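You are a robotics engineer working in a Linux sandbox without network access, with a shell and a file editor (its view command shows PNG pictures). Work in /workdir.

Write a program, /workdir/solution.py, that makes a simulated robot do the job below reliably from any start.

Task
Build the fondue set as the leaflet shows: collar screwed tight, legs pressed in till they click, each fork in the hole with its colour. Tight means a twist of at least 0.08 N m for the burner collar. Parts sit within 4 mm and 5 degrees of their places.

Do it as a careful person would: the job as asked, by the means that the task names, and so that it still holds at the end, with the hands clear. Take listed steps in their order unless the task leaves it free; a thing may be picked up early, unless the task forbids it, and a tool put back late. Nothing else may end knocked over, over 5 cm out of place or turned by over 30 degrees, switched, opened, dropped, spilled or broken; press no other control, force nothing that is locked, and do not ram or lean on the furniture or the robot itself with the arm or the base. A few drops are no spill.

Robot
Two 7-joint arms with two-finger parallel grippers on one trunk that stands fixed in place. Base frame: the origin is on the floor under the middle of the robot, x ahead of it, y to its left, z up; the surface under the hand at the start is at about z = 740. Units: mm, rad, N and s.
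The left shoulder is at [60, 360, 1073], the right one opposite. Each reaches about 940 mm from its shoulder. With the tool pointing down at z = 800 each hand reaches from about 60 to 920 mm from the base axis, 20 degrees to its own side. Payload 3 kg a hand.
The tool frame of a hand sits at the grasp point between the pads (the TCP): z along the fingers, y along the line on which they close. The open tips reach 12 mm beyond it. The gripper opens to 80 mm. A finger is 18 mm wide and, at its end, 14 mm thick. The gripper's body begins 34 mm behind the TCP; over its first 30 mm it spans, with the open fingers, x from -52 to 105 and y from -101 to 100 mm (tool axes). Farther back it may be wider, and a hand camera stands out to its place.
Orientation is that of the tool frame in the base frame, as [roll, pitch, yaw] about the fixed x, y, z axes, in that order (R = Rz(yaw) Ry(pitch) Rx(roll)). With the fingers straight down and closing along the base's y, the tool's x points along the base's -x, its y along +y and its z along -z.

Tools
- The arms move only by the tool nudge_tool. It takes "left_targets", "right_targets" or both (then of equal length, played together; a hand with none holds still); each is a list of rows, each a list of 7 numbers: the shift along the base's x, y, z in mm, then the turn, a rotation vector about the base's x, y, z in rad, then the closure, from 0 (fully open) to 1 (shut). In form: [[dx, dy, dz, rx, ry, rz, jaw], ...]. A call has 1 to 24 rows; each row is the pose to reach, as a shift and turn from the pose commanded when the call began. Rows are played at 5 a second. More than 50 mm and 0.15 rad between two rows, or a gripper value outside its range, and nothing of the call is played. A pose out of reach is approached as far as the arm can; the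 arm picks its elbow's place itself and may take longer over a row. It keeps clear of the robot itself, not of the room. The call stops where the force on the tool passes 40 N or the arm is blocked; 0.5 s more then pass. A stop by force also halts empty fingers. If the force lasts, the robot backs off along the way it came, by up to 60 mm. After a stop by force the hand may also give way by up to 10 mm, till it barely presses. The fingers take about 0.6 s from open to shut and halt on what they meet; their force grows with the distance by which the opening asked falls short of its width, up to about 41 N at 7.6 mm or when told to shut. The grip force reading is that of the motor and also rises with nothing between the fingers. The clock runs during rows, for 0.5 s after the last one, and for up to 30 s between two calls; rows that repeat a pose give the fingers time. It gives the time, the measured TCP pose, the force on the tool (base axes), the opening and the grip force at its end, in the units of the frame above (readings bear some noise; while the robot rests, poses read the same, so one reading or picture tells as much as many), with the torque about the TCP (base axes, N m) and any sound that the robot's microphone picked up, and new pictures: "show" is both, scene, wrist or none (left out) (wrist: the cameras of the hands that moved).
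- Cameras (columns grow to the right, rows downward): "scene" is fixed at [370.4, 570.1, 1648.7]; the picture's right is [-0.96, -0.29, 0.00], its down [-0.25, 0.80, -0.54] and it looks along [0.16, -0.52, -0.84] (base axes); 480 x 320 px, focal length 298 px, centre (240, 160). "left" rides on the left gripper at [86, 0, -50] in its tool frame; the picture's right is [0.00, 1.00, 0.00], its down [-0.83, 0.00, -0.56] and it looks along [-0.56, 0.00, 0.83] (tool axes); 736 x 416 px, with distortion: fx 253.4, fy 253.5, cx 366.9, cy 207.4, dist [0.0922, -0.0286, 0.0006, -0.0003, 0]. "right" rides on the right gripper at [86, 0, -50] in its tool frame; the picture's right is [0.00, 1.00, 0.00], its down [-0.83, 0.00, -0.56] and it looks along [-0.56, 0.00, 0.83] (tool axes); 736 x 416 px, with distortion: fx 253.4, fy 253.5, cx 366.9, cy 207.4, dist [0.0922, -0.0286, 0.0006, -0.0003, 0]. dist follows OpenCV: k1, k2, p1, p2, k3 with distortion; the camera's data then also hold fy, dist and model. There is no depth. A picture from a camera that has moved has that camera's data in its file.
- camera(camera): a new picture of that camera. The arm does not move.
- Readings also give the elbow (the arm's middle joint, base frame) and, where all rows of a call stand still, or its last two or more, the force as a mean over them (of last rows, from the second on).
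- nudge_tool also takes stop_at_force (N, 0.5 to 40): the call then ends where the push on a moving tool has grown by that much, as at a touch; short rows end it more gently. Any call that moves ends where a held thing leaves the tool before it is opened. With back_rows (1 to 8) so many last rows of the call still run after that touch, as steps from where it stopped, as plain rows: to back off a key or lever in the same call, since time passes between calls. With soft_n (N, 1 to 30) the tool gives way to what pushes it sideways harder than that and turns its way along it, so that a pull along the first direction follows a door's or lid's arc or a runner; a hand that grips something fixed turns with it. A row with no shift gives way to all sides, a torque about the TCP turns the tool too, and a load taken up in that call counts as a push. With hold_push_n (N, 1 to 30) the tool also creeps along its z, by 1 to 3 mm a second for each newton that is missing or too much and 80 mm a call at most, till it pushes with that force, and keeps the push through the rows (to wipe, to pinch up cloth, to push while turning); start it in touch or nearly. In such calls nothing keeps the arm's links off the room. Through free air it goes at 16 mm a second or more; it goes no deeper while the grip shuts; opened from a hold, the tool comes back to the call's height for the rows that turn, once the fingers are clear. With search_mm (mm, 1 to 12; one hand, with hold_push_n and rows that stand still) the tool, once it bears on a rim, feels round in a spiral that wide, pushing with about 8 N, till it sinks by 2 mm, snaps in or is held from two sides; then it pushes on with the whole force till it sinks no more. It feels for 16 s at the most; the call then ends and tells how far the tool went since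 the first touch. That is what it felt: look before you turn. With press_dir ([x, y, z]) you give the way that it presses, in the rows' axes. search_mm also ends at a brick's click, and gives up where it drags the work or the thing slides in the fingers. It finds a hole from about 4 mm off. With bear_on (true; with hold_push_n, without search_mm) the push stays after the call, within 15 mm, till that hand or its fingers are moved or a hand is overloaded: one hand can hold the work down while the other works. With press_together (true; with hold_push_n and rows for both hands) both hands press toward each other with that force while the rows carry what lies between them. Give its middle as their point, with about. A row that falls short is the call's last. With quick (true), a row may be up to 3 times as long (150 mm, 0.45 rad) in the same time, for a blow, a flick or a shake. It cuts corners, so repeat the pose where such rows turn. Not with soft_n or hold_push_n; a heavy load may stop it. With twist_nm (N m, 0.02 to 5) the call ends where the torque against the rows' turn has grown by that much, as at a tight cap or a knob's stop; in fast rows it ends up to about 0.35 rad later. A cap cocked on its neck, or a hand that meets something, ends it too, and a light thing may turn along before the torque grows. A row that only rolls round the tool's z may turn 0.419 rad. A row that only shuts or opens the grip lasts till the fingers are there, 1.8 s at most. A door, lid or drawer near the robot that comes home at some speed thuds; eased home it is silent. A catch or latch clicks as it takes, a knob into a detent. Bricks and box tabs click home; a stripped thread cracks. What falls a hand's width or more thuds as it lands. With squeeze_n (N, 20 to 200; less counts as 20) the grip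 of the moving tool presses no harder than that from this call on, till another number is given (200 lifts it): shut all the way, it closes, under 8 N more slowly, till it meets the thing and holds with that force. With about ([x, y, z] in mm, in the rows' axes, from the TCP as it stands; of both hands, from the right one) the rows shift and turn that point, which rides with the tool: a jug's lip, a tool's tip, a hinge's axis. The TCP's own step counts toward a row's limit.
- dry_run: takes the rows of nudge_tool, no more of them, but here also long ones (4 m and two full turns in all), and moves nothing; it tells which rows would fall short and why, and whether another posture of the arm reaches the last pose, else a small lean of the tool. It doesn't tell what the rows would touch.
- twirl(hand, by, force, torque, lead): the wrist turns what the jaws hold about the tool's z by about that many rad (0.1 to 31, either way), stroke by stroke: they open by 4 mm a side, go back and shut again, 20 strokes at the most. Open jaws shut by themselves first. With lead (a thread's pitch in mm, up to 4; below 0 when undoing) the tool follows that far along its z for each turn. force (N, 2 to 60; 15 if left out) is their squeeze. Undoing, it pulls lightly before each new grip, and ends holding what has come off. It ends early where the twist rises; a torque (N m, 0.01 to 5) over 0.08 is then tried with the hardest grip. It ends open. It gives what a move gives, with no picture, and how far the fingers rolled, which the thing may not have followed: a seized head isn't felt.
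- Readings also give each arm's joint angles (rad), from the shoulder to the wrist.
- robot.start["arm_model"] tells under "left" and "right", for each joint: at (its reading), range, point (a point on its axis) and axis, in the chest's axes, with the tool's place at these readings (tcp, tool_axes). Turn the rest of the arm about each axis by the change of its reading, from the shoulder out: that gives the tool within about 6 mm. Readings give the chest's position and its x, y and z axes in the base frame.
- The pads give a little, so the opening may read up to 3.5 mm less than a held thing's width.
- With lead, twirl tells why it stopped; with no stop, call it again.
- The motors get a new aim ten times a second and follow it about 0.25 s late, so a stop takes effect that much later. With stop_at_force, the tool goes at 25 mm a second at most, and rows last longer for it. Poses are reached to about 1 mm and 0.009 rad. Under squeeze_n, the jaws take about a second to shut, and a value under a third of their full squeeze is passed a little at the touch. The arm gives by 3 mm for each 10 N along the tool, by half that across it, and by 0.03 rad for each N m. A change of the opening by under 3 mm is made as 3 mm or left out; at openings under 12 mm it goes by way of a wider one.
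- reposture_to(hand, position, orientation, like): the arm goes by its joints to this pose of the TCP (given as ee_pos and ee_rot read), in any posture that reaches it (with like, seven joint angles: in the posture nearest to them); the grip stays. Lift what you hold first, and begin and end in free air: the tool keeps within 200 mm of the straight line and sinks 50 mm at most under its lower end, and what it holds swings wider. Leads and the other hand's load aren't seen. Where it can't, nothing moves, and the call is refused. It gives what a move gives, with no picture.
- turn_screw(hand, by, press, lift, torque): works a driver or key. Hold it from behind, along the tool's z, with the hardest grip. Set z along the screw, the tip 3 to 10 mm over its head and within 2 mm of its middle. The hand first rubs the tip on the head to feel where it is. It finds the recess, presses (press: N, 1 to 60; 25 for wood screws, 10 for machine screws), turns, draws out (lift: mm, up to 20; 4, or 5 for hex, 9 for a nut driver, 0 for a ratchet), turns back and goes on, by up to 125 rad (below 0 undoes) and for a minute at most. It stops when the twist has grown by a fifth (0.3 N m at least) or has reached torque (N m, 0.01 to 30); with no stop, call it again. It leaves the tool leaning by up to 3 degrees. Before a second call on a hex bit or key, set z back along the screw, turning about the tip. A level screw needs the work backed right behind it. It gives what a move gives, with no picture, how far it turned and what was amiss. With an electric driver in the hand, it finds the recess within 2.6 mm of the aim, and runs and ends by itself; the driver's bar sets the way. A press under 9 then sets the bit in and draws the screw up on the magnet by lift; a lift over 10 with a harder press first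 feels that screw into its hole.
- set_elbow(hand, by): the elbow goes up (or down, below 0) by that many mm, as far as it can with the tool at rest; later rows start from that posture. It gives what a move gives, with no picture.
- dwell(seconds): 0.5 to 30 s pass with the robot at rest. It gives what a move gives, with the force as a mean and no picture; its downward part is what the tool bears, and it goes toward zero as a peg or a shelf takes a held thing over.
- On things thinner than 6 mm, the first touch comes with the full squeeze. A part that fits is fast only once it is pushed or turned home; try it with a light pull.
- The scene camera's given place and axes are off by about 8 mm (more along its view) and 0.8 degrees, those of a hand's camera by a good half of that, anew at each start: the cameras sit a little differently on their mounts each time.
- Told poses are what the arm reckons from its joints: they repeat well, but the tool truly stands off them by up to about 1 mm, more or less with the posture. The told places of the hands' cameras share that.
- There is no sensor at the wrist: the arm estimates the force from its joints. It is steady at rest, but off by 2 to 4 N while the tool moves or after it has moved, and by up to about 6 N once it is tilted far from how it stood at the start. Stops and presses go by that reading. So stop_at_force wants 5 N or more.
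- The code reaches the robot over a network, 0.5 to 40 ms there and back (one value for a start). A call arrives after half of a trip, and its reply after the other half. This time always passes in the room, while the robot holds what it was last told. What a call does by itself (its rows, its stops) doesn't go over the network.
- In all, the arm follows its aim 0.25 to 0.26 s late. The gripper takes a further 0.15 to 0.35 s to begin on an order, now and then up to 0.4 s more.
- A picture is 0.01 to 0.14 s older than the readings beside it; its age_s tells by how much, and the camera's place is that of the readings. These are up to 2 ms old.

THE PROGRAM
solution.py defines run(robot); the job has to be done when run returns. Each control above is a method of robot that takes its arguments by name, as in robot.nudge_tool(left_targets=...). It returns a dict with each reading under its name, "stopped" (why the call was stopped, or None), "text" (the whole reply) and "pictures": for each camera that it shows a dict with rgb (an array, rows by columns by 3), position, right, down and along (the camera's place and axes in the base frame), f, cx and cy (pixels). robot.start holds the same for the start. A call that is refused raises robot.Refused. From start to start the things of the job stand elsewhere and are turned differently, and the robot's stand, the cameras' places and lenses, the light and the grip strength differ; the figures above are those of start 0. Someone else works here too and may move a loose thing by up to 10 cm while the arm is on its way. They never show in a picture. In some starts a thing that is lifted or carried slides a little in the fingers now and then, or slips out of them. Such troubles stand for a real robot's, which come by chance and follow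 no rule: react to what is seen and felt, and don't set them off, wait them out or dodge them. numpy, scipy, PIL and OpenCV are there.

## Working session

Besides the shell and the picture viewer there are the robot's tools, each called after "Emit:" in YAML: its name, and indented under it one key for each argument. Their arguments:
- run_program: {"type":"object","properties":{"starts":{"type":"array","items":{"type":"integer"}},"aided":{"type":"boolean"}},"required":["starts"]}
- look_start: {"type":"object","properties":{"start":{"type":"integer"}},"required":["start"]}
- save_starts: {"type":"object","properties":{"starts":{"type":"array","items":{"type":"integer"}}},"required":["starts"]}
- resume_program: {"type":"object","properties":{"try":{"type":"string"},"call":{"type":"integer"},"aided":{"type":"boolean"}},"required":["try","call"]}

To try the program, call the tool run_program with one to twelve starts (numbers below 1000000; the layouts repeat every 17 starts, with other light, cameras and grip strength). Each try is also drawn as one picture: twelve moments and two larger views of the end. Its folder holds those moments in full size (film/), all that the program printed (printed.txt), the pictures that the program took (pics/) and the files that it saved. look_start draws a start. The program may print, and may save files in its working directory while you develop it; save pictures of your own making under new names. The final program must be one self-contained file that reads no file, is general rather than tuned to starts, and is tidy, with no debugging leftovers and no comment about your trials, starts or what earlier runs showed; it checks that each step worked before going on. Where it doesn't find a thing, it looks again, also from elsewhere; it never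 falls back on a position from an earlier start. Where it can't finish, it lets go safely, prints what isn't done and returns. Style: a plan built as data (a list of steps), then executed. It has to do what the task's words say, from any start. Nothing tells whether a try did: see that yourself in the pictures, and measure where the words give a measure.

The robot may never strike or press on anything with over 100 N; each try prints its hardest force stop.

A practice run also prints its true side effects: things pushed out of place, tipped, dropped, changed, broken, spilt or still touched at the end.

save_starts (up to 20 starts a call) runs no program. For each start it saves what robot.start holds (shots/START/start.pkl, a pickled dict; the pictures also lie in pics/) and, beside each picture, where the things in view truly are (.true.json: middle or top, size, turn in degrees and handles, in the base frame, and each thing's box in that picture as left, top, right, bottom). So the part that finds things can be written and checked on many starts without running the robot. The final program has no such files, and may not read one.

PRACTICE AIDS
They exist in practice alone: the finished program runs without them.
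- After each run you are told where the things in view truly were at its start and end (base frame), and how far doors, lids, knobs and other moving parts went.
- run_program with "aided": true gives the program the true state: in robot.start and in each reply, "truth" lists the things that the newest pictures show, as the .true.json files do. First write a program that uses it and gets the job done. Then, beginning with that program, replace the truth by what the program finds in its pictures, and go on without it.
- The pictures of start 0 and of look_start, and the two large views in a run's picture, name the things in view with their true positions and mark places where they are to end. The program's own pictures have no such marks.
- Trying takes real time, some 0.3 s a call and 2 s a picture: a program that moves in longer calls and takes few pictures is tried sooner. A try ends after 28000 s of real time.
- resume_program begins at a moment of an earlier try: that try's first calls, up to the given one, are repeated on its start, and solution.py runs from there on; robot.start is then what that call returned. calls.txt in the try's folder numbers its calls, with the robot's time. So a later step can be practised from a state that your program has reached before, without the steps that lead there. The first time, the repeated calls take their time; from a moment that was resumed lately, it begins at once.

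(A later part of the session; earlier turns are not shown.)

```bash
cd /workdir; cat src/30_arm.py src/40_scene.py
```

```text
# ---------------------------------------------------------------------------------------------- arms

FULL_OPENING = 80.0
TRUNK_FRONT = 200.0
GIVE = 0.5          # of the arm under a push, in mm for each N
FINGER = np.concatenate([box_skin((-9, 0, -6), (9, 14, 12), 3.6), box_skin((-10, 2, -34), (10, 14, -10), 5)])
FINGER[:, 1] *= 1 + (12 - FINGER[:, 2]) / 58
PALM = np.concatenate([
    box_skin((-21, -101, -107), (21, 101, -34), 7), box_skin((-22, -95, -140), (22, 95, -107), 12),
    box_skin((-52, -16, -80), (-21, 16, -36), 6), box_skin((73, -15, -78), (107, 15, -48), 6),
    np.concatenate([box_skin((x, -5, -112 + x / 2), (x + 10, 5, -96 + x / 2)) for x in range(21, 72, 10)])])
# Balls that stand for the arm: a joint, how far back from it along the link, how far aside along its axis, the radius.
LINK_BALLS = np.array([
    (6, 50, 0, 47), (6, 100, 0, 48), (6, 145, 0, 48),
    (5, 0, 0, 56), (5, 0, 45, 56), (5, 0, 82, 53), (5, 60, 70, 52), (5, 120, 60, 52), (5, 180, 35, 58), (5, 240, 5, 60), (5, 300, 0, 60),
    (3, 0, -55, 60), (3, 0, 0, 60), (3, 0, 55, 60), (2, 20, 0, 62), (2, 110, 0, 62), (2, 200, 0, 62)])
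LINK_RADII = LINK_BALLS[:, 3].astype(float)
BALL = unit(box_skin((-1, -1, -1), (1, 1, 1), 0.25))


def hand_skin(opening):
    finger = FINGER + (0, opening / 2, 0)
    return np.r_[finger, finger * (1, -1, 1), PALM]


class Arm:
    """One arm: its readings, its kinematics and the calls that move it."""

    def __init__(self, robot, name, readings):
        self.robot, self.name, self.readings = robot, name, readings
        model = robot.start["arm_model"][name]
        chest = shift(*robot.start["chest position"])
        chest[:3, :3] = np.transpose(robot.start["chest axes"])
        self.points, self.axes = apply(chest, model["point"]), unit(rotate(chest, model["axis"]))
        self.zero, (self.low, self.high) = np.array(model["at"], float), np.transpose(model["range"])
        self.tool_at_zero = chest @ shift(*model["tcp"])
        self.tool_at_zero[:3, :3] = Rotation.from_matrix(chest[:3, :3] @ np.transpose(model["tool_axes"])).as_matrix()
        self.outward = np.sign(self.axes[6] @ self.tool_at_zero[:3, 2])      # the way in which the roll axes point
        self.shoulder = self.points[0]
        self.side = np.sign(self.shoulder[1])
        picture = robot.start["pictures"][name]
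        camera = shift(*picture["position"])
        camera[:3, :3] = Rotation.from_matrix(np.transpose([picture[key] for key in ("right", "down", "along")])).as_matrix()
        self.mount = inverse(self.pose) @ camera
        self.jaw = 0.0
        self.held = self.grip = None        # the thing in the hand, and the tool's pose in that thing's frame
        self.least_opening = 0.0            # below this the fingers have lost it

    def reading(self, key):
        return np.array(self.readings[f"{self.name}_{key}"], float)

    @property
    def pose(self):
        pose = shift(*self.reading("ee_pos"))
        pose[:3, :3] = Rotation.from_euler("xyz", self.reading("ee_rot")).as_matrix()
        return pose

    @property
    def joints(self):
        return self.reading("joint angles")

    @property
    def opening(self):
        return float(self.reading("opening"))

    def chain(self, joints):
        """For a stack of postures: a point on each joint's axis, the axes, and the tool's pose."""
        motion, points, axes = np.eye(4), [], []
        for point, axis, angles in zip(self.points, self.axes, (joints - self.zero).T):
            motion = motion @ shift(*point) @ turn(axis, angles) @ shift(*-point)
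            points.append(apply(motion, [point])[:, 0])
            axes.append(rotate(motion, [axis])[:, 0])
        return np.stack(points, 1), np.stack(axes, 1), motion @ self.tool_at_zero

    def links(self, joints):
        """Centres of the balls (LINK_RADII) that stand for the arm behind the gripper."""
        points, axes, _ = self.chain(joints)
        joint, back, aside, _ = LINK_BALLS.T
        return points[:, joint] - self.outward * back[:, None] * axes[:, joint - joint % 2] + aside[:, None] * axes[:, joint]

    def skin(self):
        balls = self.links(self.joints[None])[0, :, None] + LINK_RADII[:, None, None] * BALL
        return np.r_[apply(self.pose, hand_skin(self.opening)), balls.reshape(-1, 3)]

    def track(self, poses, joints, rounds=10):
        """Postures near the given ones for a stack of tool poses, and their leeway to the joints' limits (< 0: out of reach)."""
        low, high = np.maximum(self.low, [-9, -9, -9, 0.5, -9, -9, -9]), self.high
        for k in range(rounds):
            points, axes, tool = self.chain(joints)
            miss = np.c_[(spot(poses) - spot(tool)) / 300, turn_between(tool, poses)][..., None]
            jacobian = np.concatenate([np.cross(axes, spot(tool)[:, None] - points) / 300, axes], -1).swapaxes(1, 2)
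            ease = 0.5 * (np.exp((low - joints) / 0.3) - np.exp((joints - high) / 0.3)) - joints * (0, 0, 0.25, 0, 0.02, 0, 0)
            ease = (np.clip(ease, -0.3, 0.3) * (k < rounds - 4))[..., None]
            gram = jacobian @ jacobian.swapaxes(1, 2) + 1e-3 * np.eye(6)
            step = (ease + jacobian.swapaxes(1, 2) @ np.linalg.solve(gram, miss - jacobian @ ease))[..., 0]
            joints = np.clip(joints + step / np.maximum(1, length(step) / 0.6)[:, None], low - 0.3, high + 0.3)
        return joints, np.where(length(miss[..., 0]) < 0.01, np.minimum(joints - low, high - joints).min(1), -1)

    def solve(self, poses):
        """The easiest posture for each of a stack of tool poses, and its leeway."""
        away = spot(poses) - 150 * poses[:, :3, 2] - self.shoulder
        best, leeway = np.zeros((len(poses), 7)), np.full(len(poses), -2.0)
        for roll in (0.0, 1.5, -1.5):
            todo = np.flatnonzero((leeway < 0.3) & (length(away) < 825) & ((roll == 0) | (poses[:, 2, 2] > -0.9)))
            if not len(todo):
                continue
            joints = np.tile([0.0, 0.2, 0.0, 1.9, roll, 0.9, (self.low[6] + self.high[6]) / 2], (len(todo), 1))
            joints[:, 0] = np.arctan2(away[todo, 1], away[todo, 0]) * self.outward
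            joints[:, 6] += heading(inverse(self.chain(joints)[2]) @ poses[todo]) * self.outward
            joints, found = self.track(poses[todo], joints, 20)
            better = found > leeway[todo] + 0.1
            best[todo[better]], leeway[todo[better]] = joints[better], found[better]
        return best, leeway

    def rows(self, poses, jaw=None):
        start = self.pose
        closure = np.full(len(poses), self.jaw if jaw is None else jaw)
        return np.c_[spot(poses) - spot(start), turn_between(start, poses), closure].tolist()

    def call(self, control, **arguments):
        reply = getattr(self.robot, control)(**arguments)
        self.readings.update(reply)
        if self.held:
            self.held.pose = self.pose @ inverse(self.grip)
            if self.jaw == 1 and self.opening < self.least_opening:
                self.held = None
                raise Trouble("it slipped out of the fingers")
        if "leant on" in reply["text"]:
            raise Trouble(f"the {self.name} arm touched something")
        return reply

    def play(self, poses, **options):
        """Moves through the poses, one row each; returns the reply of the last call made."""
        for some in np.array_split(poses, -(-len(poses) // 21)):
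            reply = self.call("nudge_tool", **{f"{self.name}_targets": self.rows(some)}, **options)
            if reply["stopped"] or length(spot(self.pose) - spot(some[-1])) > 15:
                break
        return reply

    def follow(self, poses):
        """Moves through free air and makes sure that the hand has arrived."""
        goal = poses[-1]
        for mm, rad in ((2.5, 0.025), (6, 0.05)):
            reply = self.play(np.r_[poses, [goal]])
            miss = length(spot(self.pose) - spot(goal))
            if reply["stopped"]:
                raise Trouble(f"the {self.name} arm was stopped: {reply['stopped']}")
            if miss < mm and length(turn_between(self.pose, goal)) < rad:
                return
            if miss > 25:
                break
            poses = glide(self.pose, goal, 10)
        raise Trouble(f"the {self.name} arm fell short")

    def move(self, goal, pace=25.0):
        self.follow(glide(self.pose, goal, pace))

    def feel(self, goal, force=8.0, pace=4.0):
        """Moves slowly toward the goal; tells whether something was met."""
        return bool(self.play(glide(self.pose, goal, pace, eased=False), stop_at_force=force)["stopped"])

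    def stay(self, rows, **options):
        return self.call("nudge_tool", **{f"{self.name}_targets": [[0, 0, 0, 0, 0, 0, self.jaw]] * rows}, **options)

    def ease_off(self):
        """Takes back a downward push."""
        for _ in range(3):
            push = self.reading("ft_force")[2]
            if push > 4:
                self.play(raised(self.pose, GIVE * push * np.array([0.5, 1, 1])))

    def set_opening(self, opening, **options):
        self.jaw = float(np.clip(1 - opening / FULL_OPENING, 0, 1))
        return self.stay(3, **options)

    def take_posture(self, joints):
        """Brings the elbow back to where it was planned; the arm may decline."""
        with suppress(self.robot.Refused):
            self.call("reposture_to", hand=self.name, position=self.reading("ee_pos").tolist(),
                      orientation=self.reading("ee_rot").tolist(), like=joints.tolist())


def paced(distance, angle, pace, eased=True):
    """Shares of a way, one for each row, such that no row is longer than pace."""
    count = int(np.ceil(max(distance / pace, angle / (0.003 * max(pace, 20)), 1e-3))) + 2 * eased
    middles = np.arange(count) + 0.5
    steps = np.minimum(1, np.minimum(middles, count - middles) / 2) if eased else np.ones(count)
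    return np.cumsum(steps) / steps.sum()


def glide(start, goal, pace, eased=True):
    """Rows along the straight line between two poses."""
    offset, rotation = spot(goal) - spot(start), turn_between(start, goal)
    shares = paced(length(offset), length(rotation), pace, eased)
    return shift(*(spot(start) + shares[:, None] * offset).T) @ turn(rotation, shares) @ shift(*-spot(start)) @ start


# --------------------------------------------------------------------------------------------- scene

@dataclass(eq=False)
class Thing:
    kind: Kind
    pose: np.ndarray
    seat: np.ndarray = None         # once it is built in: its pose in the board's frame

    @property
    def cloud(self):
        return apply(self.pose, self.kind.skin)

    @property
    def centre(self):
        return apply(self.pose, [self.kind.middle])[0]


class Scene:
    """The robot, the table and what is known of the things on it."""

    def __init__(self, robot):
        readings = dict(robot.start)
        self.robot = robot
        self.arms = [Arm(robot, name, readings) for name in ("left", "right")]
        self.level = TABLE_LEVEL
        self.floor = TABLE_LEVEL + 130      # the hands stay above this until the things are known
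        self.low, self.high = np.array([300.0, -800.0]), np.array([900.0, 700.0])
        self.things, self.board = [], None

    def partner(self, arm):
        return self.arms[arm is self.arms[0]]

    def built(self, *kinds):
        return [thing for thing in self.things if thing.seat is not None and (not kinds or thing.kind in kinds)]

    def loose(self, kind):
        return [thing for thing in self.things if thing.seat is None and thing.kind is kind]

    def others(self, *things):
        return [thing for thing in self.things if thing not in things]

    def place_board(self, pose):
        for thing in self.built():
            thing.pose = pose @ thing.seat

    def look(self, arm):
        picture = self.robot.camera(camera=arm.name)["pictures"][arm.name]
        skin = np.concatenate([each.skin() for each in self.arms])
        return View(picture, arm.pose, arm.mount, arm.name, skin[length(skin - spot(arm.pose @ arm.mount)) > 45])

    def expose(self, views, *things):
        """Prepares views for a look at these things: all the others may hide them."""
        clutter = np.concatenate([np.zeros((0, 3))] + [thing.cloud for thing in self.others(*things)])
        for view in views:
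            view.hide_behind(clutter)

    def fit(self, views, guess, *things):
        """Improves a guess about these things; returns its likeness, or None if too little of them shows."""
        self.expose(views, *things)
        if max(view.edge_support(guess.kind.edges, guess.pose)[1] for view in views) < 0.08:
            return None
        home_in(views, guess)
        adjust(views, [guess])
        return likeness(views, guess.kind, guess.best, enough=0.05)


class Room:
    """What one arm has to keep clear of."""

    def __init__(self, scene, arm, things, mind_partner=True):
        self.scene, self.arm = scene, arm
        self.trees = [(cKDTree(np.concatenate([thing.cloud for thing in things])), 0)] if things else []
        if mind_partner:
            self.trees.append((cKDTree(scene.partner(arm).skin()), 45))

    def distances(self, points, far):
        """From each point to the table, the walls beside and behind it and the things, but far at the most."""
        x, y, z = np.moveaxis(points, -1, 0)
        gaps = np.minimum(np.minimum(z - self.scene.floor, far), np.minimum(y - self.scene.low[1], self.scene.high[0] - x))
        for tree, berth in self.trees:
            near = ((points > tree.mins - far - berth) & (points < tree.maxes + far + berth)).all(-1)
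            gaps[near] = np.minimum(gaps[near], tree.query(points[near], distance_upper_bound=far + berth)[0] - berth)
        return gaps

    def gaps(self, poses, joints, skin, far):
        """The least clearance of the hand's skin and of the arm at each pose."""
        points = apply(poses, skin)
        hand = np.minimum(self.distances(points, far), points[..., 0] - TRUNK_FRONT).min(-1)
        links = self.distances(self.arm.links(joints), far + 80) - LINK_RADII - 9
        return np.minimum(hand, links.min(-1))


# -------------------------------------------------------------------------------------------- travel

def raised(pose, height):
    return shift(z=height) @ pose


def moving_skin(arm):
    skin = hand_skin(arm.opening)[::2]
    return np.r_[skin, apply(inverse(arm.grip), arm.held.kind.skin)] if arm.held else skin


def crossing(arm, start, start_joints, end, end_joints, pace, straight):
    """Rows that turn the tool as the joints would, on a straight line or else on the joints' own arc."""
    offset = spot(end) - spot(start)
    swing = max(np.abs(end_joints - start_joints).max(), length(turn_between(start, end)))
    shares = np.r_[0, paced(1.3 * length(offset), 1.2 * swing, pace)][:, None]
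    joints = start_joints + shares * (end_joints - start_joints)
    poses = arm.chain(joints)[2]
    errors = [np.r_[spot(want) - spot(got), turn_between(got, want)] for want, got in ((start, poses[0]), (end, poses[-1]))]
    errors = (1 - shares) * errors[0] + shares * errors[1]
    places = spot(start) + shares * offset if straight else spot(poses) + errors[:, :3]
    poses = turn(errors[:, 3:]) @ poses
    poses[:, :3, 3] = places
    return poses[1:], joints[1:]


def route(room, goal, posture):
    """The lowest way up, across and down to a goal that keeps its distance: the three stretches and the posture before the last."""
    arm = room.arm
    start, skin = arm.pose, moving_skin(arm)
    margin, pace = (20, 28) if arm.held else (35, 44)
    ends, postures = np.array([start, goal]), np.array([arm.joints, posture])
    allowed = np.minimum(room.gaps(ends, postures, skin, margin), margin) - 2
    best, widest = None, 6
    for rise, (straight, pull) in product((0, 30, 65, 110, 170, 240), ((True, 0), (False, 0), (False, 0.15))):
        vias = ends.copy()
        vias[:, :2, 3] += pull * (arm.shoulder[:2] + (420, 0) - spot(ends)[:, :2])
        vias[:, 2, 3] = spot(ends)[:, 2].max() + rise
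        tops, leeway = arm.track(vias, postures)
        if leeway.min() < 0.02:
            continue
        up, down = glide(start, vias[0], pace), glide(vias[1], goal, pace)
        across, joints = crossing(arm, vias[0], tops[0], vias[1], tops[1], pace, straight)
        joints, leeway = arm.track(across, joints)
        gap = room.gaps(across, joints, skin, margin).min() if leeway.min() >= 0.02 else 0
        if gap > widest and all(room.gaps(poses, np.linspace(a, b, len(poses)), skin, margin).min() >= min(least, 8) for poses, a, b, least
                                in ((up, postures[0], tops[0], allowed[0]), (down, tops[1], posture, allowed[1]))):
            best, widest = (up, across, down, tops[1]), gap
            if gap >= margin - 1:
                break
    if best is None:
        raise Trouble(f"the {arm.name} arm finds no way")
    return best


def travel(scene, arm, goal, posture=None):
    """Takes the hand, with what it holds, to a pose in free air."""
    if posture is None:
        posture = arm.solve(goal[None])[0][0]
    room = Room(scene, arm, scene.others(arm.held))
    up, across, down, joints = route(room, goal, posture)
    arm.follow(np.r_[up, across])
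    if np.abs(arm.joints - joints).max() > 0.3 and room.gaps(across[-1:], joints[None], moving_skin(arm), 30)[0] >= 30:
        arm.take_posture(joints)
    if length(spot(goal) - spot(across[-1])) > 1:
        arm.follow(down)


def park(scene, arm):
    home = shift(380, 480 * arm.side, scene.level + 340) @ DOWN
    if length(spot(arm.pose) - spot(home)) > 20:
        travel(scene, arm, home)


def from_eye(arm, eyes, azimuths, tilts):
    """Tool poses that put the camera at the eyes; at tilt 0 the fingers point down, below 0 the camera looks up more."""
    return shift(*np.moveaxis(np.asarray(eyes, float), -1, 0)) @ turn(Z, azimuths) @ turn(Y, tilts) @ DOWN @ shift(*-spot(arm.mount))


def look_at(scene, arm, point, earlier=(), distances=(150, 210, 280, 360), elevation=0.6):
    """A view of a point from as near as the arm can get, if possible at right angles to the earlier views."""
    azimuth, slope, distance = (grid.ravel() for grid in np.meshgrid(np.arange(24) * np.pi / 12, (0.4, 0.6, 0.85, 1.15), distances))
    sights = np.c_[np.cos(slope) * np.cos(azimuth), np.cos(slope) * np.sin(azimuth), -np.sin(slope)]
    eyes = point - distance[:, None] * sights
    room = Room(scene, arm, scene.others(arm.held))
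    rays = point - np.linspace(45, distance, 50).T[..., None] * sights[:, None]
    costs = distance / 200 + np.abs(slope - elevation) + 5.0 * (room.distances(rays, 9).min(-1) < 9)
    for view in earlier:
        costs += 2.5 * (unit(sights[:, :2]) @ unit((point - spot(view.camera))[:2])) ** 2
    index, swing, tilt = (grid.ravel() for grid in np.meshgrid(np.arange(len(eyes)), (0, 0.6, -0.6), (0.2, 0, -0.35, -0.7)))
    tools = from_eye(arm, eyes[index], azimuth[index] + swing, tilt)
    x, y, depth = (sights[index, None] @ (tools @ arm.mount)[:, :3, :3])[:, 0].T
    costs = costs[index] + 0.4 * np.abs(swing) + 0.3 * np.abs(tilt) + 0.5 * np.abs(y / depth)
    framed = (np.abs(x) < 0.9 * depth) & (y > -0.5 * depth) & (y < 0.25 * depth) & (length(spot(tools) - arm.shoulder) < 950)
    order = np.flatnonzero(framed)[np.argsort(costs[framed])]
    for some in np.array_split(order, len(order) // 60 + 1):
        joints, leeway = arm.solve(tools[some])
        for tool, posture in zip(tools[some][leeway > 0.2], joints[leeway > 0.2]):
            if room.gaps(tool[None], posture[None], moving_skin(arm), 25)[0] >= 25:
                with suppress(Trouble):
                    travel(scene, arm, tool, posture)
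                    return scene.look(arm)
    raise Trouble(f"the {arm.name} camera cannot get a view")


# -------------------------------------------------------------------------------------------- survey

LIKELY = 0.3        # the least likeness of a part that is looked for where it should be
SURE = 0.5          # the likeness at which a part that is searched for needs no second look
INVENTORY = [(POT, 1), (RING, 1), (RAIL, 1), (BOWL, 3), (LEAFLET, 1), (LEG_BLOCK, 1), *((kind, 1) for kind in FORKS.values()),
             (CUP, 1), (BURNER, 1), (COLLAR, 1), (SNUFFER, 1)]


def nearest_arm(scene, point):
    arm = min(scene.arms, key=lambda each: length(point - each.shoulder))
    park(scene, scene.partner(arm))
    return arm


def sweep_table(scene, aside=0):
    """Views of the whole table."""
    views = []
    for arm, (inner, outer) in zip(scene.arms, ((90, 400), (-200, -540))):
        park(scene, scene.partner(arm))
        for x, y, tilt in ((430, inner, 0.25), (590, inner, 0.03), (590, outer, 0.03), (430, outer, 0.25)):
            travel(scene, arm, from_eye(arm, (x + abs(aside) / 2, y + aside, scene.level + 315), 0, tilt))
            views.append(scene.look(arm))
    scene.expose(views)
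    return views


def calibrate_cameras(scene, rough):
    """Looks at the board from all sides with both cameras; tells whether the views agree on it."""
    views = []
    for arm in scene.arms[::-1]:
        park(scene, scene.partner(arm))
        target = spot(rough) + (-20, 40 * arm.side, 0)
        azimuth = np.arctan2(*(target - arm.shoulder)[1::-1])
        for swing, tilt, distance in ((0, -0.35, 280), (-1.2, 0, 250), (0, 0.3, 250), (1.2, 0, 250)):
            tool = from_eye(arm, target, azimuth + swing * arm.side, tilt)
            tool = shift(*-distance * (tool @ arm.mount)[:3, 2]) @ tool
            tool = raised(tool, max(0, scene.floor + 35 - spot(tool)[2]))
            if arm.solve(tool[None])[1][0] > 0.1:
                travel(scene, arm, tool)
                views.append(scene.look(arm))
    scene.expose(views)
    merit, pose, mounts = calibrate(views, [rough, rough @ turn(Z, np.pi)])
    if merit > 0.45:
        for arm in scene.arms:
            arm.mount = mounts[arm.name]
        scene.board = Thing(BOARD, pose, np.eye(4))
        scene.things.append(scene.board)
        scene.level = spot(pose)[2] - BOARD_TOP
    return scene.board is not None


def find(scene, views, kind, count):
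    """The poses of count parts of a kind; where the views leave doubt, it takes closer ones and adds them."""
    rest, low, high = shift(z=scene.level) @ kind.rests[0], scene.low + (5, 30), scene.high - 30
    for attempt in range(3):
        scene.expose(views)
        found = search(views, kind, rest, low, high, count + 1)
        merits = [merit for merit, _ in found] + [0] * (count + 1)
        if merits[count - 1] > max(SURE - 0.06 * attempt, merits[count] * (1.1 - 0.05 * attempt)):
            return [pose for _, pose in found[:count]]
        for merit, pose in found[count - 1:] if merits[count - 1] > LIKELY else ():
            if merit > merits[count - 1] - 0.1:
                point = apply(pose, [kind.middle])[0]
                views.append(look_at(scene, nearest_arm(scene, point), point, views[-1:] * attempt, (250, 320, 400), 1.0))
        if merits[count - 1] <= LIKELY:
            views += sweep_table(scene, (70, -70, 35)[attempt])
    raise Trouble(f"the {kind.name} cannot be found")


def survey(scene):
    """Calibrates the cameras and finds everything on the table."""
    for aside in (0, 70, -70):
        views = sweep_table(scene, aside)
        low, high = table_outline(views, scene.level)
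        if any(calibrate_cameras(scene, pose) for _, pose in search(views, BOARD, shift(z=scene.level + BOARD_TOP), low, high, 2)):
            break
    else:
        raise Trouble("the board cannot be found")
    for view in views:
        view.mount = next(arm.mount for arm in scene.arms if arm.name == view.hand)
    scene.low, scene.high = table_outline(views, scene.level)
    for kind, count in INVENTORY:
        for pose in find(scene, views, kind, count):
            scene.things.append(Thing(kind, pose))
            if kind is LEG_BLOCK:
                scene.things += [Thing(LEG, pose @ hole) for hole in BLOCK_HOLES]
    racks = np.array([scene.loose(kind)[0].pose for kind in FORKS.values()]) @ inverse(FORK_IN_RACK)
    scene.things.append(Thing(FORK_RACK, shift(*np.median(spot(racks), 0)) @ turn(Z, np.median(heading(racks)))))
    scene.floor = scene.level
```

```bash
cd /workdir; cat src/50_grips.py src/60_job.py
```

```text
# --------------------------------------------------------------------------------------------- grips

@dataclass
class Grip:
    pose: np.ndarray                # the tool's pose in the part's frame
    width: float                    # of the part between the pads
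    opening: float                  # of the fingers on the way in and out
    cost: float


def grips(places, tips, width, spare, yaws=(0,), tilts=(0, 0.3, -0.3), cost=0.0):
    """Grips at each of the places (poses on the part's foot), with the fingertips at the height tips."""
    return [Grip(place @ shift(z=tips + 12 * np.cos(tilt) + 9 * abs(np.sin(tilt))) @ turn(Z, yaw) @ turn(Y, tilt) @ DOWN,
                 width, width + spare, cost + 1.5 * abs(tilt)) for place, yaw, tilt in product(places, yaws, tilts)]


def rim(radius, *degrees):
    """Places on a circle, with their y along the radius."""
    return [turn(Z, np.radians(angle - 90)) @ shift(y=radius) for angle in degrees]


def end_grips(height, tilts, width=12.3):
    """Grips near the top of a long part, from along it (tilt 0) to across it, so that it can be stood up."""
    return [Grip(shift(z=height) @ turn(Y, side * tilt) @ DOWN @ shift(z=-4), width, width + 7, 0.5 * tilt) for tilt in tilts for side in (1, -1)]


MIDDLE, BOTH_WAYS = [np.eye(4)], (0, np.pi)
GRIPS = {
    BURNER: grips(MIDDLE, 15, 53, 16, np.radians([0, 30, -30, 180, 150, -150])),
    CUP: grips(MIDDLE, 25, 44, 16),
    COLLAR: grips(MIDDLE, 11, 58, 16, tilts=(0,)) + grips(MIDDLE, 11, 58, 16, tilts=(0.3, -0.3), cost=20),
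    SNUFFER: grips(MIDDLE, 12, 16, 16),
    LEG: grips(MIDDLE, 68, 12.4, 14, tilts=(0, 0.25, -0.25)),
    RING: grips(rim(60, 22.5, 67.5), 2, 32, 14, BOTH_WAYS, (0, 0.15, -0.15)),
    POT: grips(rim(70.5, 35, -35), 52, 3, 16, BOTH_WAYS) + grips(rim(70.5, 70, -70, 110, -110, 145, -145, 180), 52, 3, 16, BOTH_WAYS, cost=0.3),
    BOWL: grips(MIDDLE, 25, 56, 12, tilts=(0, 0.3, -0.3, 0.55, -0.55, 0.8, -0.8))
    + grips(rim(26.4, 90), 27, 3, 12, BOTH_WAYS, cost=0.4),
    RAIL: [grip for x in (0, -20, -40, -55, -70, -85, 40, 55, 70, 85)
           for grip in grips([shift(x)], 24, 44, 14, BOTH_WAYS, (0, 0.35, -0.35, 0.6, -0.6, 0.8, -0.8), abs(x) / 30)],
    **{kind: end_grips(200, np.radians([100, 90, 80, 70, 60, 50])) + end_grips(150, np.radians([100, 90, 80, 70])) for kind in FORKS.values()},
}
GRIPS[RAIL] += [replace(grip, pose=grip.pose @ turn(X, side), cost=grip.cost + 1.5)
                for grip in GRIPS[RAIL] if grip.pose[2, 2] < -0.9 for side in (0.12, -0.12)]
GRIPS = {kind: [grip for grip in choice if cKDTree(kind.skin).query(apply(grip.pose, PALM))[0].min() > 4] for kind, choice in GRIPS.items()}
STANDOFF = 100.0


class Stance:
    """The ways in which an arm might hold a part at one pose: each grip with each turn that leaves the part the same.

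    The costs come from the joints at first; the clearance is added only for the ways that get checked.
    """

    def __init__(self, room, kind, pose, choice):
        self.room, self.choice = room, choice
        count = kind.folds or 24
        self.poses = pose @ turn(Z, np.arange(count) * 2 * np.pi / count)
        self.tools = self.poses @ np.array([grip.pose for grip in choice])[:, None]
        self.costs, self.checked = np.full(self.tools.shape[:2], np.inf), set()
        self.postures = np.zeros(self.costs.shape + (2, 7))
        level = (self.tools[..., 2, 2] < 0.15) & (np.abs(self.tools[..., 2, 1]) < 0.13)
        if level.any():
            arm, tools = room.arm, self.tools[level]
            joints, leeway = arm.solve(tools)
            above, leeway_above = arm.track(raised(tools, STANDOFF), joints)
            leeway = np.minimum(leeway, leeway_above + 0.02)
            costs = 5 * np.maximum(0.35 - leeway, 0) + 0.1 * np.abs(joints[:, 6] - (arm.low[6] + arm.high[6]) / 2) - 0.2 * joints[:, 3]
            self.costs[level], self.postures[level] = np.where(leeway > 0.06, costs + 0.6, np.inf), np.stack([joints, above], 1)

    def check(self, way):
        """Adds the clearance to the cost of a way; tells whether that was news."""
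        if way in self.checked:
            return False
        self.checked.add(way)
        heights = np.array([3, 12, 35, 65, STANDOFF])
        low, high = self.postures[way]
        gaps = self.room.gaps(raised(self.tools[way], heights), low + np.outer(heights / STANDOFF, high - low),
                              hand_skin(self.choice[way[0]].opening - 7), 12)
        self.costs[way] += 0.2 * (12 - gaps[1:].min()) if gaps.min() >= 4 else np.inf
        return True


@dataclass
class Hold:
    """A way to hold a part at a pose."""
    arm: Arm
    grip: Grip
    pose: np.ndarray
    posture: np.ndarray             # of the arm, STANDOFF above that
    cost: float


def cheapest(*stances):
    """The Hold at the first stance whose grip suits all the stances best, or None."""
    first = stances[0]
    while True:
        totals = sum(stance.costs.min(1) for stance in stances) + [grip.cost for grip in first.choice]
        best = np.argmin(totals)
        if np.isinf(totals[best]):
            return None
        ways = [(best, np.argmin(stance.costs[best])) for stance in stances]
        if not any([stance.check(way) for stance, way in zip(stances, ways)]):
            return Hold(first.room.arm, first.choice[best], first.poses[ways[0][1]], first.postures[ways[0]][1], totals[best])


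def best_of(holds):
    return min(filter(None, holds), key=lambda hold: hold.cost, default=None)


def free_spots(scene, thing, wish):
    """Poses in which the thing could rest on a clear part of the table, the nearest to a wished place first."""
    kind = thing.kind
    rest = kind.rests[0] if kind not in (LEG, *FORKS.values()) else kind.rests[1]
    yaws = np.arange(1 if kind.folds != 1 and lean(rest) < 0.1 else 12) * np.pi / 6
    x, y, yaw = (grid.ravel() for grid in np.meshgrid(np.arange(scene.low[0] + 50, 820, 35), np.arange(-560, 600, 35), yaws))
    poses = shift(x, y, scene.level) @ turn(Z, yaw) @ shift(*-apply(rest, [kind.middle])[0, :2]) @ rest
    outline = apply(poses, kind.skin[::1 + len(kind.skin) // 40])
    tree = cKDTree(np.concatenate([other.cloud[::3, :2] for other in scene.others(thing)]))
    gaps = np.minimum(tree.query(outline[..., :2], distance_upper_bound=50)[0], outline[..., 0] - scene.low[0]).min(-1).clip(0, 50)
    costs = length(np.c_[x, y] - wish[:2]) - 4 * gaps
    return poses[gaps > 22][np.argsort(costs[gaps > 22])]


def plan_carry(scene, thing, goal, later=None):
    """How to take a thing to its goal: (Hold, None), or (Hold, pose on the table) if it has to be set down first.

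    With later, the other things as they will stand by then, only such a first move is meant for now.
    """
    def stances(rooms, pose):
        return [Stance(room, thing.kind, pose, GRIPS[thing.kind]) for room in rooms]

    now, then = ([Room(scene, arm, things, mind_partner=False) for arm in scene.arms]
                 for things in (scene.others(thing), later or scene.others(thing)))
    picks, puts = stances(now, thing.pose), stances(then, goal)
    direct = best_of(map(cheapest, stances(then, thing.pose) if later else picks, puts))
    firsts, lasts = best_of(map(cheapest, picks)), best_of(map(cheapest, puts))
    if not firsts or not lasts:
        raise Trouble(f"no hand can {'put it in place' if firsts else 'take it'}")
    best, stop, worth = direct, None, direct.cost - 1.2 if direct else np.inf
    spots = free_spots(scene, thing, (thing.centre + spot(goal)) / 2 - (80, 0, 0))
    for tried, index in enumerate(index for index in (np.arange(90) ** 1.6).astype(int) if index < len(spots)):
        if worth < lasts.cost + 0.7 + 0.05 * tried:
            break
        stops = stances(then, spots[index])
        second = best_of(map(cheapest, stops, puts))
        if second and second.cost < worth:
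            first = best_of(map(cheapest, picks, stances(now, spots[index]) if later else stops))
            if first and first.cost - firsts.cost < worth:
                best, stop, worth = first, spots[index], max(second.cost, first.cost - firsts.cost)
    if not best:
        raise Trouble("there is no way to carry it")
    return best, stop


# -------------------------------------------------------------------------------------------- skills

def track(scene, thing, views, mm=4.0):
    """Refits a thing near where it was; tells whether it may still be there."""
    guess = Guess(thing.kind, thing.pose, (mm, mm, 0.7, 0.005, 0.005, mm / thing.kind.radius))
    merit = scene.fit(views, guess, thing)
    if merit and merit > LIKELY:
        thing.pose = guess.best
    return merit is None or merit > LIKELY


def find_again(scene, thing):
    """Searches around the place where a thing was, then all over the table."""
    kind, point, views = thing.kind, np.r_[thing.centre[:2], scene.level + 20], []
    scene.things.remove(thing)
    try:
        for attempt in range(4):
            reach = 170 if attempt < 3 else 2000
            views += sweep_table(scene) if attempt == 3 else [look_at(scene, nearest_arm(scene, point), point, views[-1:], (280, 340, 400), 1.1)]
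            scene.expose(views)
            low, high = np.maximum(point[:2] - reach - kind.radius, scene.low), np.minimum(point[:2] + reach + kind.radius, scene.high)
            found = [each for rest in kind.rests for each in search(views, kind, shift(z=scene.level) @ rest, low, high, 1)]
            merit, pose = max(found, key=lambda each: each[0], default=(0, None))
            if merit > SURE - 0.04 * attempt:
                thing.pose = pose
                return
        raise Trouble("it cannot be found")
    finally:
        scene.things.append(thing)


def gauge_grip(scene, arm, views):
    """Measures how the held thing lies in the fingers; it may have slid down or swung between them."""
    thing, tool = arm.held, arm.pose
    scene.expose(views, thing)
    drop, swing = (grid.ravel() for grid in np.meshgrid(np.arange(-6, 36, 1.5), np.arange(-16, 17) * 0.025))
    poses = tool @ shift(*np.outer(unit(-tool[2, :3] * (1, 0, 1)), drop)) @ turn(Y, swing) @ inverse(arm.grip)
    slid = poses[np.argmax(likeness(views, thing.kind, poses, enough=0.05))]
    slack = np.array((2, 0.7, 2, 0.05, 0.04, 0.07) if arm.opening < 8 else (1.5, 0.5, 1.5, 0.012, 0.025, 0.012))
    kept = Guess(thing.kind, thing.pose, slack * (1 if arm.opening < 8 or len(views) > 1 else 0.3), frame=tool)
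    moved = Guess(thing.kind, slid, slack, frame=tool)
    merit, guess = max(((scene.fit(views, guess, thing) or 0) - doubt, guess) for guess, doubt in ((kept, 0), (moved, 0.07)))
    if merit > 0.25:
        thing.pose, arm.grip = guess.best, inverse(guess.best) @ tool
    return merit > 0.25


def pick(scene, thing, hold):
    """Comes down on a thing, looking at it all the way, grips it and lifts it."""
    arm, grip = hold.arm, hold.grip
    park(scene, scene.partner(arm))
    thing.pose = planned = hold.pose
    arm.set_opening(grip.opening)
    travel(scene, arm, raised(planned @ grip.pose, STANDOFF), hold.posture)
    above, views = thing.cloud[:, 2].max() - spot(planned @ grip.pose)[2] + 24, []
    for height in (above, 0, 0):
        views = views[-1:] + [scene.look(arm)]
        if not track(scene, thing, views[-1:]) or length(thing.centre - apply(planned, [thing.kind.middle])[0]) > 10:
            raise Trouble("it is not where it was")
        track(scene, thing, views, 1.5)
        goal = raised(thing.pose @ grip.pose, height)
        if height:
            arm.move(goal)
        elif length(spot(goal) - spot(arm.pose)) > 1.5:
            over = raised(goal, spot(arm.pose)[2] - spot(goal)[2])
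            if length(spot(over) - spot(arm.pose)) > 1.5:
                arm.move(over, 5)
            if arm.feel(goal):
                raise Trouble("the fingers met something")
    arm.set_opening(0, squeeze_n=20 if thing.kind is CUP else 200)
    if not -5 < arm.opening - grip.width < 3:
        arm.set_opening(grip.opening)
        raise Trouble("the fingers missed it")
    taken = inverse(thing.pose) @ arm.pose
    taken = taken @ shift(y=spot(inverse(taken) @ grip.pose)[1]) @ turn(X, np.arctan(-taken[2, 1] / taken[2, 2]) * (taken[2, 2] < -0.6))
    arm.held, arm.grip, arm.least_opening = thing, taken, grip.width - 6
    thing.seat = None
    arm.move(raised(arm.pose, 35), 12)
    gauge_grip(scene, arm, [scene.look(arm)])


def bring_over(scene, arm, goal, height):
    """Carries the held thing to a height above its goal; returns the goal, turned as suits the arm."""
    thing = arm.held
    room = Room(scene, arm, scene.others(thing), mind_partner=False)
    hold = cheapest(Stance(room, thing.kind, goal, [Grip(arm.grip, arm.opening, arm.opening + 10, 0)]))
    if not hold:
        raise Trouble("it cannot be put there as it lies in the fingers")
    travel(scene, arm, raised(hold.pose @ arm.grip, height), hold.posture)
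    return hold.pose


def let_go(arm):
    """Opens the fingers a little and lifts them clear."""
    thing, arm.held = arm.held, None
    if arm.jaw == 1:
        arm.set_opening(arm.opening + 12)
    arm.move(raised(arm.pose, thing.cloud[:, 2].max() - spot(arm.pose)[2] + 60), 15)


def set_down(scene, arm, goal):
    """Puts the held thing on the table."""
    thing = arm.held
    goal = bring_over(scene, arm, goal, 25)
    gauge_grip(scene, arm, [scene.look(arm)])
    arm.move(raised(goal @ arm.grip, 8))
    arm.feel(raised(goal @ arm.grip, -4), 6, 2)
    let_go(arm)
    thing.pose = goal


def gauge_base(scene, step, views):
    """The board's pose as told by the parts on which the step builds."""
    board, parts = scene.board, scene.built(*step.base)
    edges = [np.c_[apply(part.seat, part.kind.edges[:, :3]), rotate(part.seat, part.kind.edges[:, 3:6]),
                   rotate(part.seat, part.kind.edges[:, 6:9]), part.kind.edges[:, 9:]] for part in parts]
    base = Kind("base", np.concatenate([apply(part.seat, part.kind.skin) for part in parts]), edges,
                [(colour, apply(part.seat, points)) for part in parts for colour, points in part.kind.swatches])
    if track(scene, board, views, 2):
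        scene.place_board(board.pose)
    guess = Guess(base, board.pose, (1.5, 1.5, 0.7, 0.003, 0.003, 0.01))
    scene.fit(views, guess, *parts)
    return guess.best


def insert(scene, arm, step):
    """Lines the held thing up over its seat by eye and lowers it by feel."""
    thing = arm.held
    goal = bring_over(scene, arm, scene.board.pose @ step.seat, step.entry + 45)
    seat = inverse(scene.board.pose) @ goal
    gauge_grip(scene, arm, [scene.look(arm)])

    def height():
        return spot(thing.pose)[2] - spot(goal)[2]

    for attempt in range(4):
        for _ in range(3):
            arm.move(raised(goal @ arm.grip, step.entry + 7), 10)
            views = [scene.look(arm)]
            if step.helped or attempt:
                for _ in range(2):
                    views.append(look_at(scene, scene.partner(arm), spot(thing.pose), views[1:]))
            gauge_grip(scene, arm, views)
            goal = gauge_base(scene, step, views) @ seat
            off = inverse(raised(goal, step.entry + 7)) @ thing.pose
            if length(spot(off)[:2]) < 2.5 and lean(off) < 0.03:
                break
        arm.move(raised(goal @ arm.grip, step.entry + 4), 5)
        arm.feel(raised(goal @ arm.grip, -12), 7, 2.5)
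        if step.gropes and height() > step.stops[1]:
            arm.stay(4, hold_push_n=8, search_mm=5, press_dir=[0, 0, -1])
        if step.stops[0] < height() < step.stops[1]:
            return seat
        arm.move(raised(arm.pose, step.entry + 7 - height()), 8)
    raise Trouble("it does not go in")


def screw_tight(scene, arm, step):
    thing, arm.held = arm.held, None
    for _ in range(3):
        reply = arm.call("twirl", hand=arm.name, by=22, force=20, torque=0.15, lead=3)
        if reply["stopped"] or "twist" in reply["text"]:
            break
    arm.held, arm.jaw = thing, 1 - arm.opening / FULL_OPENING
    arm.grip = inverse(scene.board.pose @ step.seat) @ arm.pose


def press_home(scene, arm, step):
    arm.stay(8, hold_push_n=30)
    arm.ease_off()


def put_in(scene, step, thing):
    """Builds one thing in, by way of the table if one grip will not do."""
    while True:
        hold, stop = plan_carry(scene, thing, scene.board.pose @ step.seat)
        pick(scene, thing, hold)
        if stop is None:
            break
        set_down(scene, hold.arm, stop)
    seat = insert(scene, hold.arm, step)
    if step.finish:
        step.finish(scene, hold.arm, step)
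    thing.seat = seat
    let_go(hold.arm)
    thing.pose = scene.board.pose @ seat
    guess = Guess(thing.kind, thing.pose, (2, 2, 2, 0.03, 0.03, 0.05))
    scene.fit([scene.look(hold.arm)], guess, thing)


def nearest(things, kind, goal):
    return min((thing for thing in things if thing.kind is kind and thing.seat is None), key=lambda thing: length(thing.centre - spot(goal)))


def bring_near(scene, steps):
    """Moves those parts of the coming steps to the front that the stand and the pot would bar the way to."""
    later = list(scene.things)
    for step in steps:
        goal = scene.board.pose @ step.seat
        thing = nearest(later, step.kind, goal)
        later.remove(thing)
        if step.kind in (BOWL, RAIL):
            hold, stop = plan_carry(scene, thing, goal, later)
            if stop is not None:
                pick(scene, thing, hold)
                set_down(scene, hold.arm, stop)
        later.append(Thing(step.kind, goal, step.seat))


def carry_out(scene, step):
    thing = nearest(scene.things, step.kind, scene.board.pose @ step.seat)
    for attempt in range(3):
        try:
            if attempt:
                find_again(scene, thing)
            return put_in(scene, step, thing)
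        except Trouble as trouble:
            print(f"{step.kind.name}: {trouble}")
            if thing.seat is not None or any(arm.held for arm in scene.arms):
                raise
    raise Trouble("gave up")


# ---------------------------------------------------------------------------------------------- plan

@dataclass
class Step:
    kind: Kind
    seat: np.ndarray                # the part's place in the board's frame
    entry: float                    # how far above that it is clear of what takes it
    base: tuple = (BOARD,)          # the parts on which it is lined up
    stops: tuple = (-4, 3)          # between which heights above its seat it comes to rest if it has gone in
    finish: callable = None
    gropes: bool = True             # it may feel round for the way in
    helped: bool = False            # its own hand's camera cannot see its lower end


PLAN = [
    Step(BURNER, shift(z=-RECESS_DEPTH), 12),
    Step(CUP, shift(z=-8), 22, (BURNER,)),
    Step(COLLAR, shift(z=7.5), 18, (BURNER, CUP), (5, 11), screw_tight, gropes=False),
    Step(SNUFFER, shift(z=26.5), 7, (COLLAR,)),
    *(Step(LEG, shift(x, y, -10), 10, stops=(-4, 7), finish=press_home) for x, y in SOCKETS),
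    Step(RING, shift(z=85), 12, (LEG,)),
    Step(POT, shift(z=94) @ turn(Z, np.radians(-20)), 10, (RING,), (-9, 6)),
    *(Step(BOWL, shift(x, -135, -RECESS_DEPTH), 12) for x in (0, 66, -66)),
    Step(RAIL, shift(y=145), 16),
    *(Step(FORKS[colour], shift(RAIL_HOLES[colour], 145, 10), 35, (RAIL,), (-15, 20), helped=True) for colour in reversed(RAIL_HOLES)),
]


def run(robot):
    scene = Scene(robot)
    survey(scene)
    for index, step in enumerate(PLAN):
        if index == 4:
            bring_near(scene, PLAN[4:])
        carry_out(scene, step)
    for arm in scene.arms:
        park(scene, arm)
```

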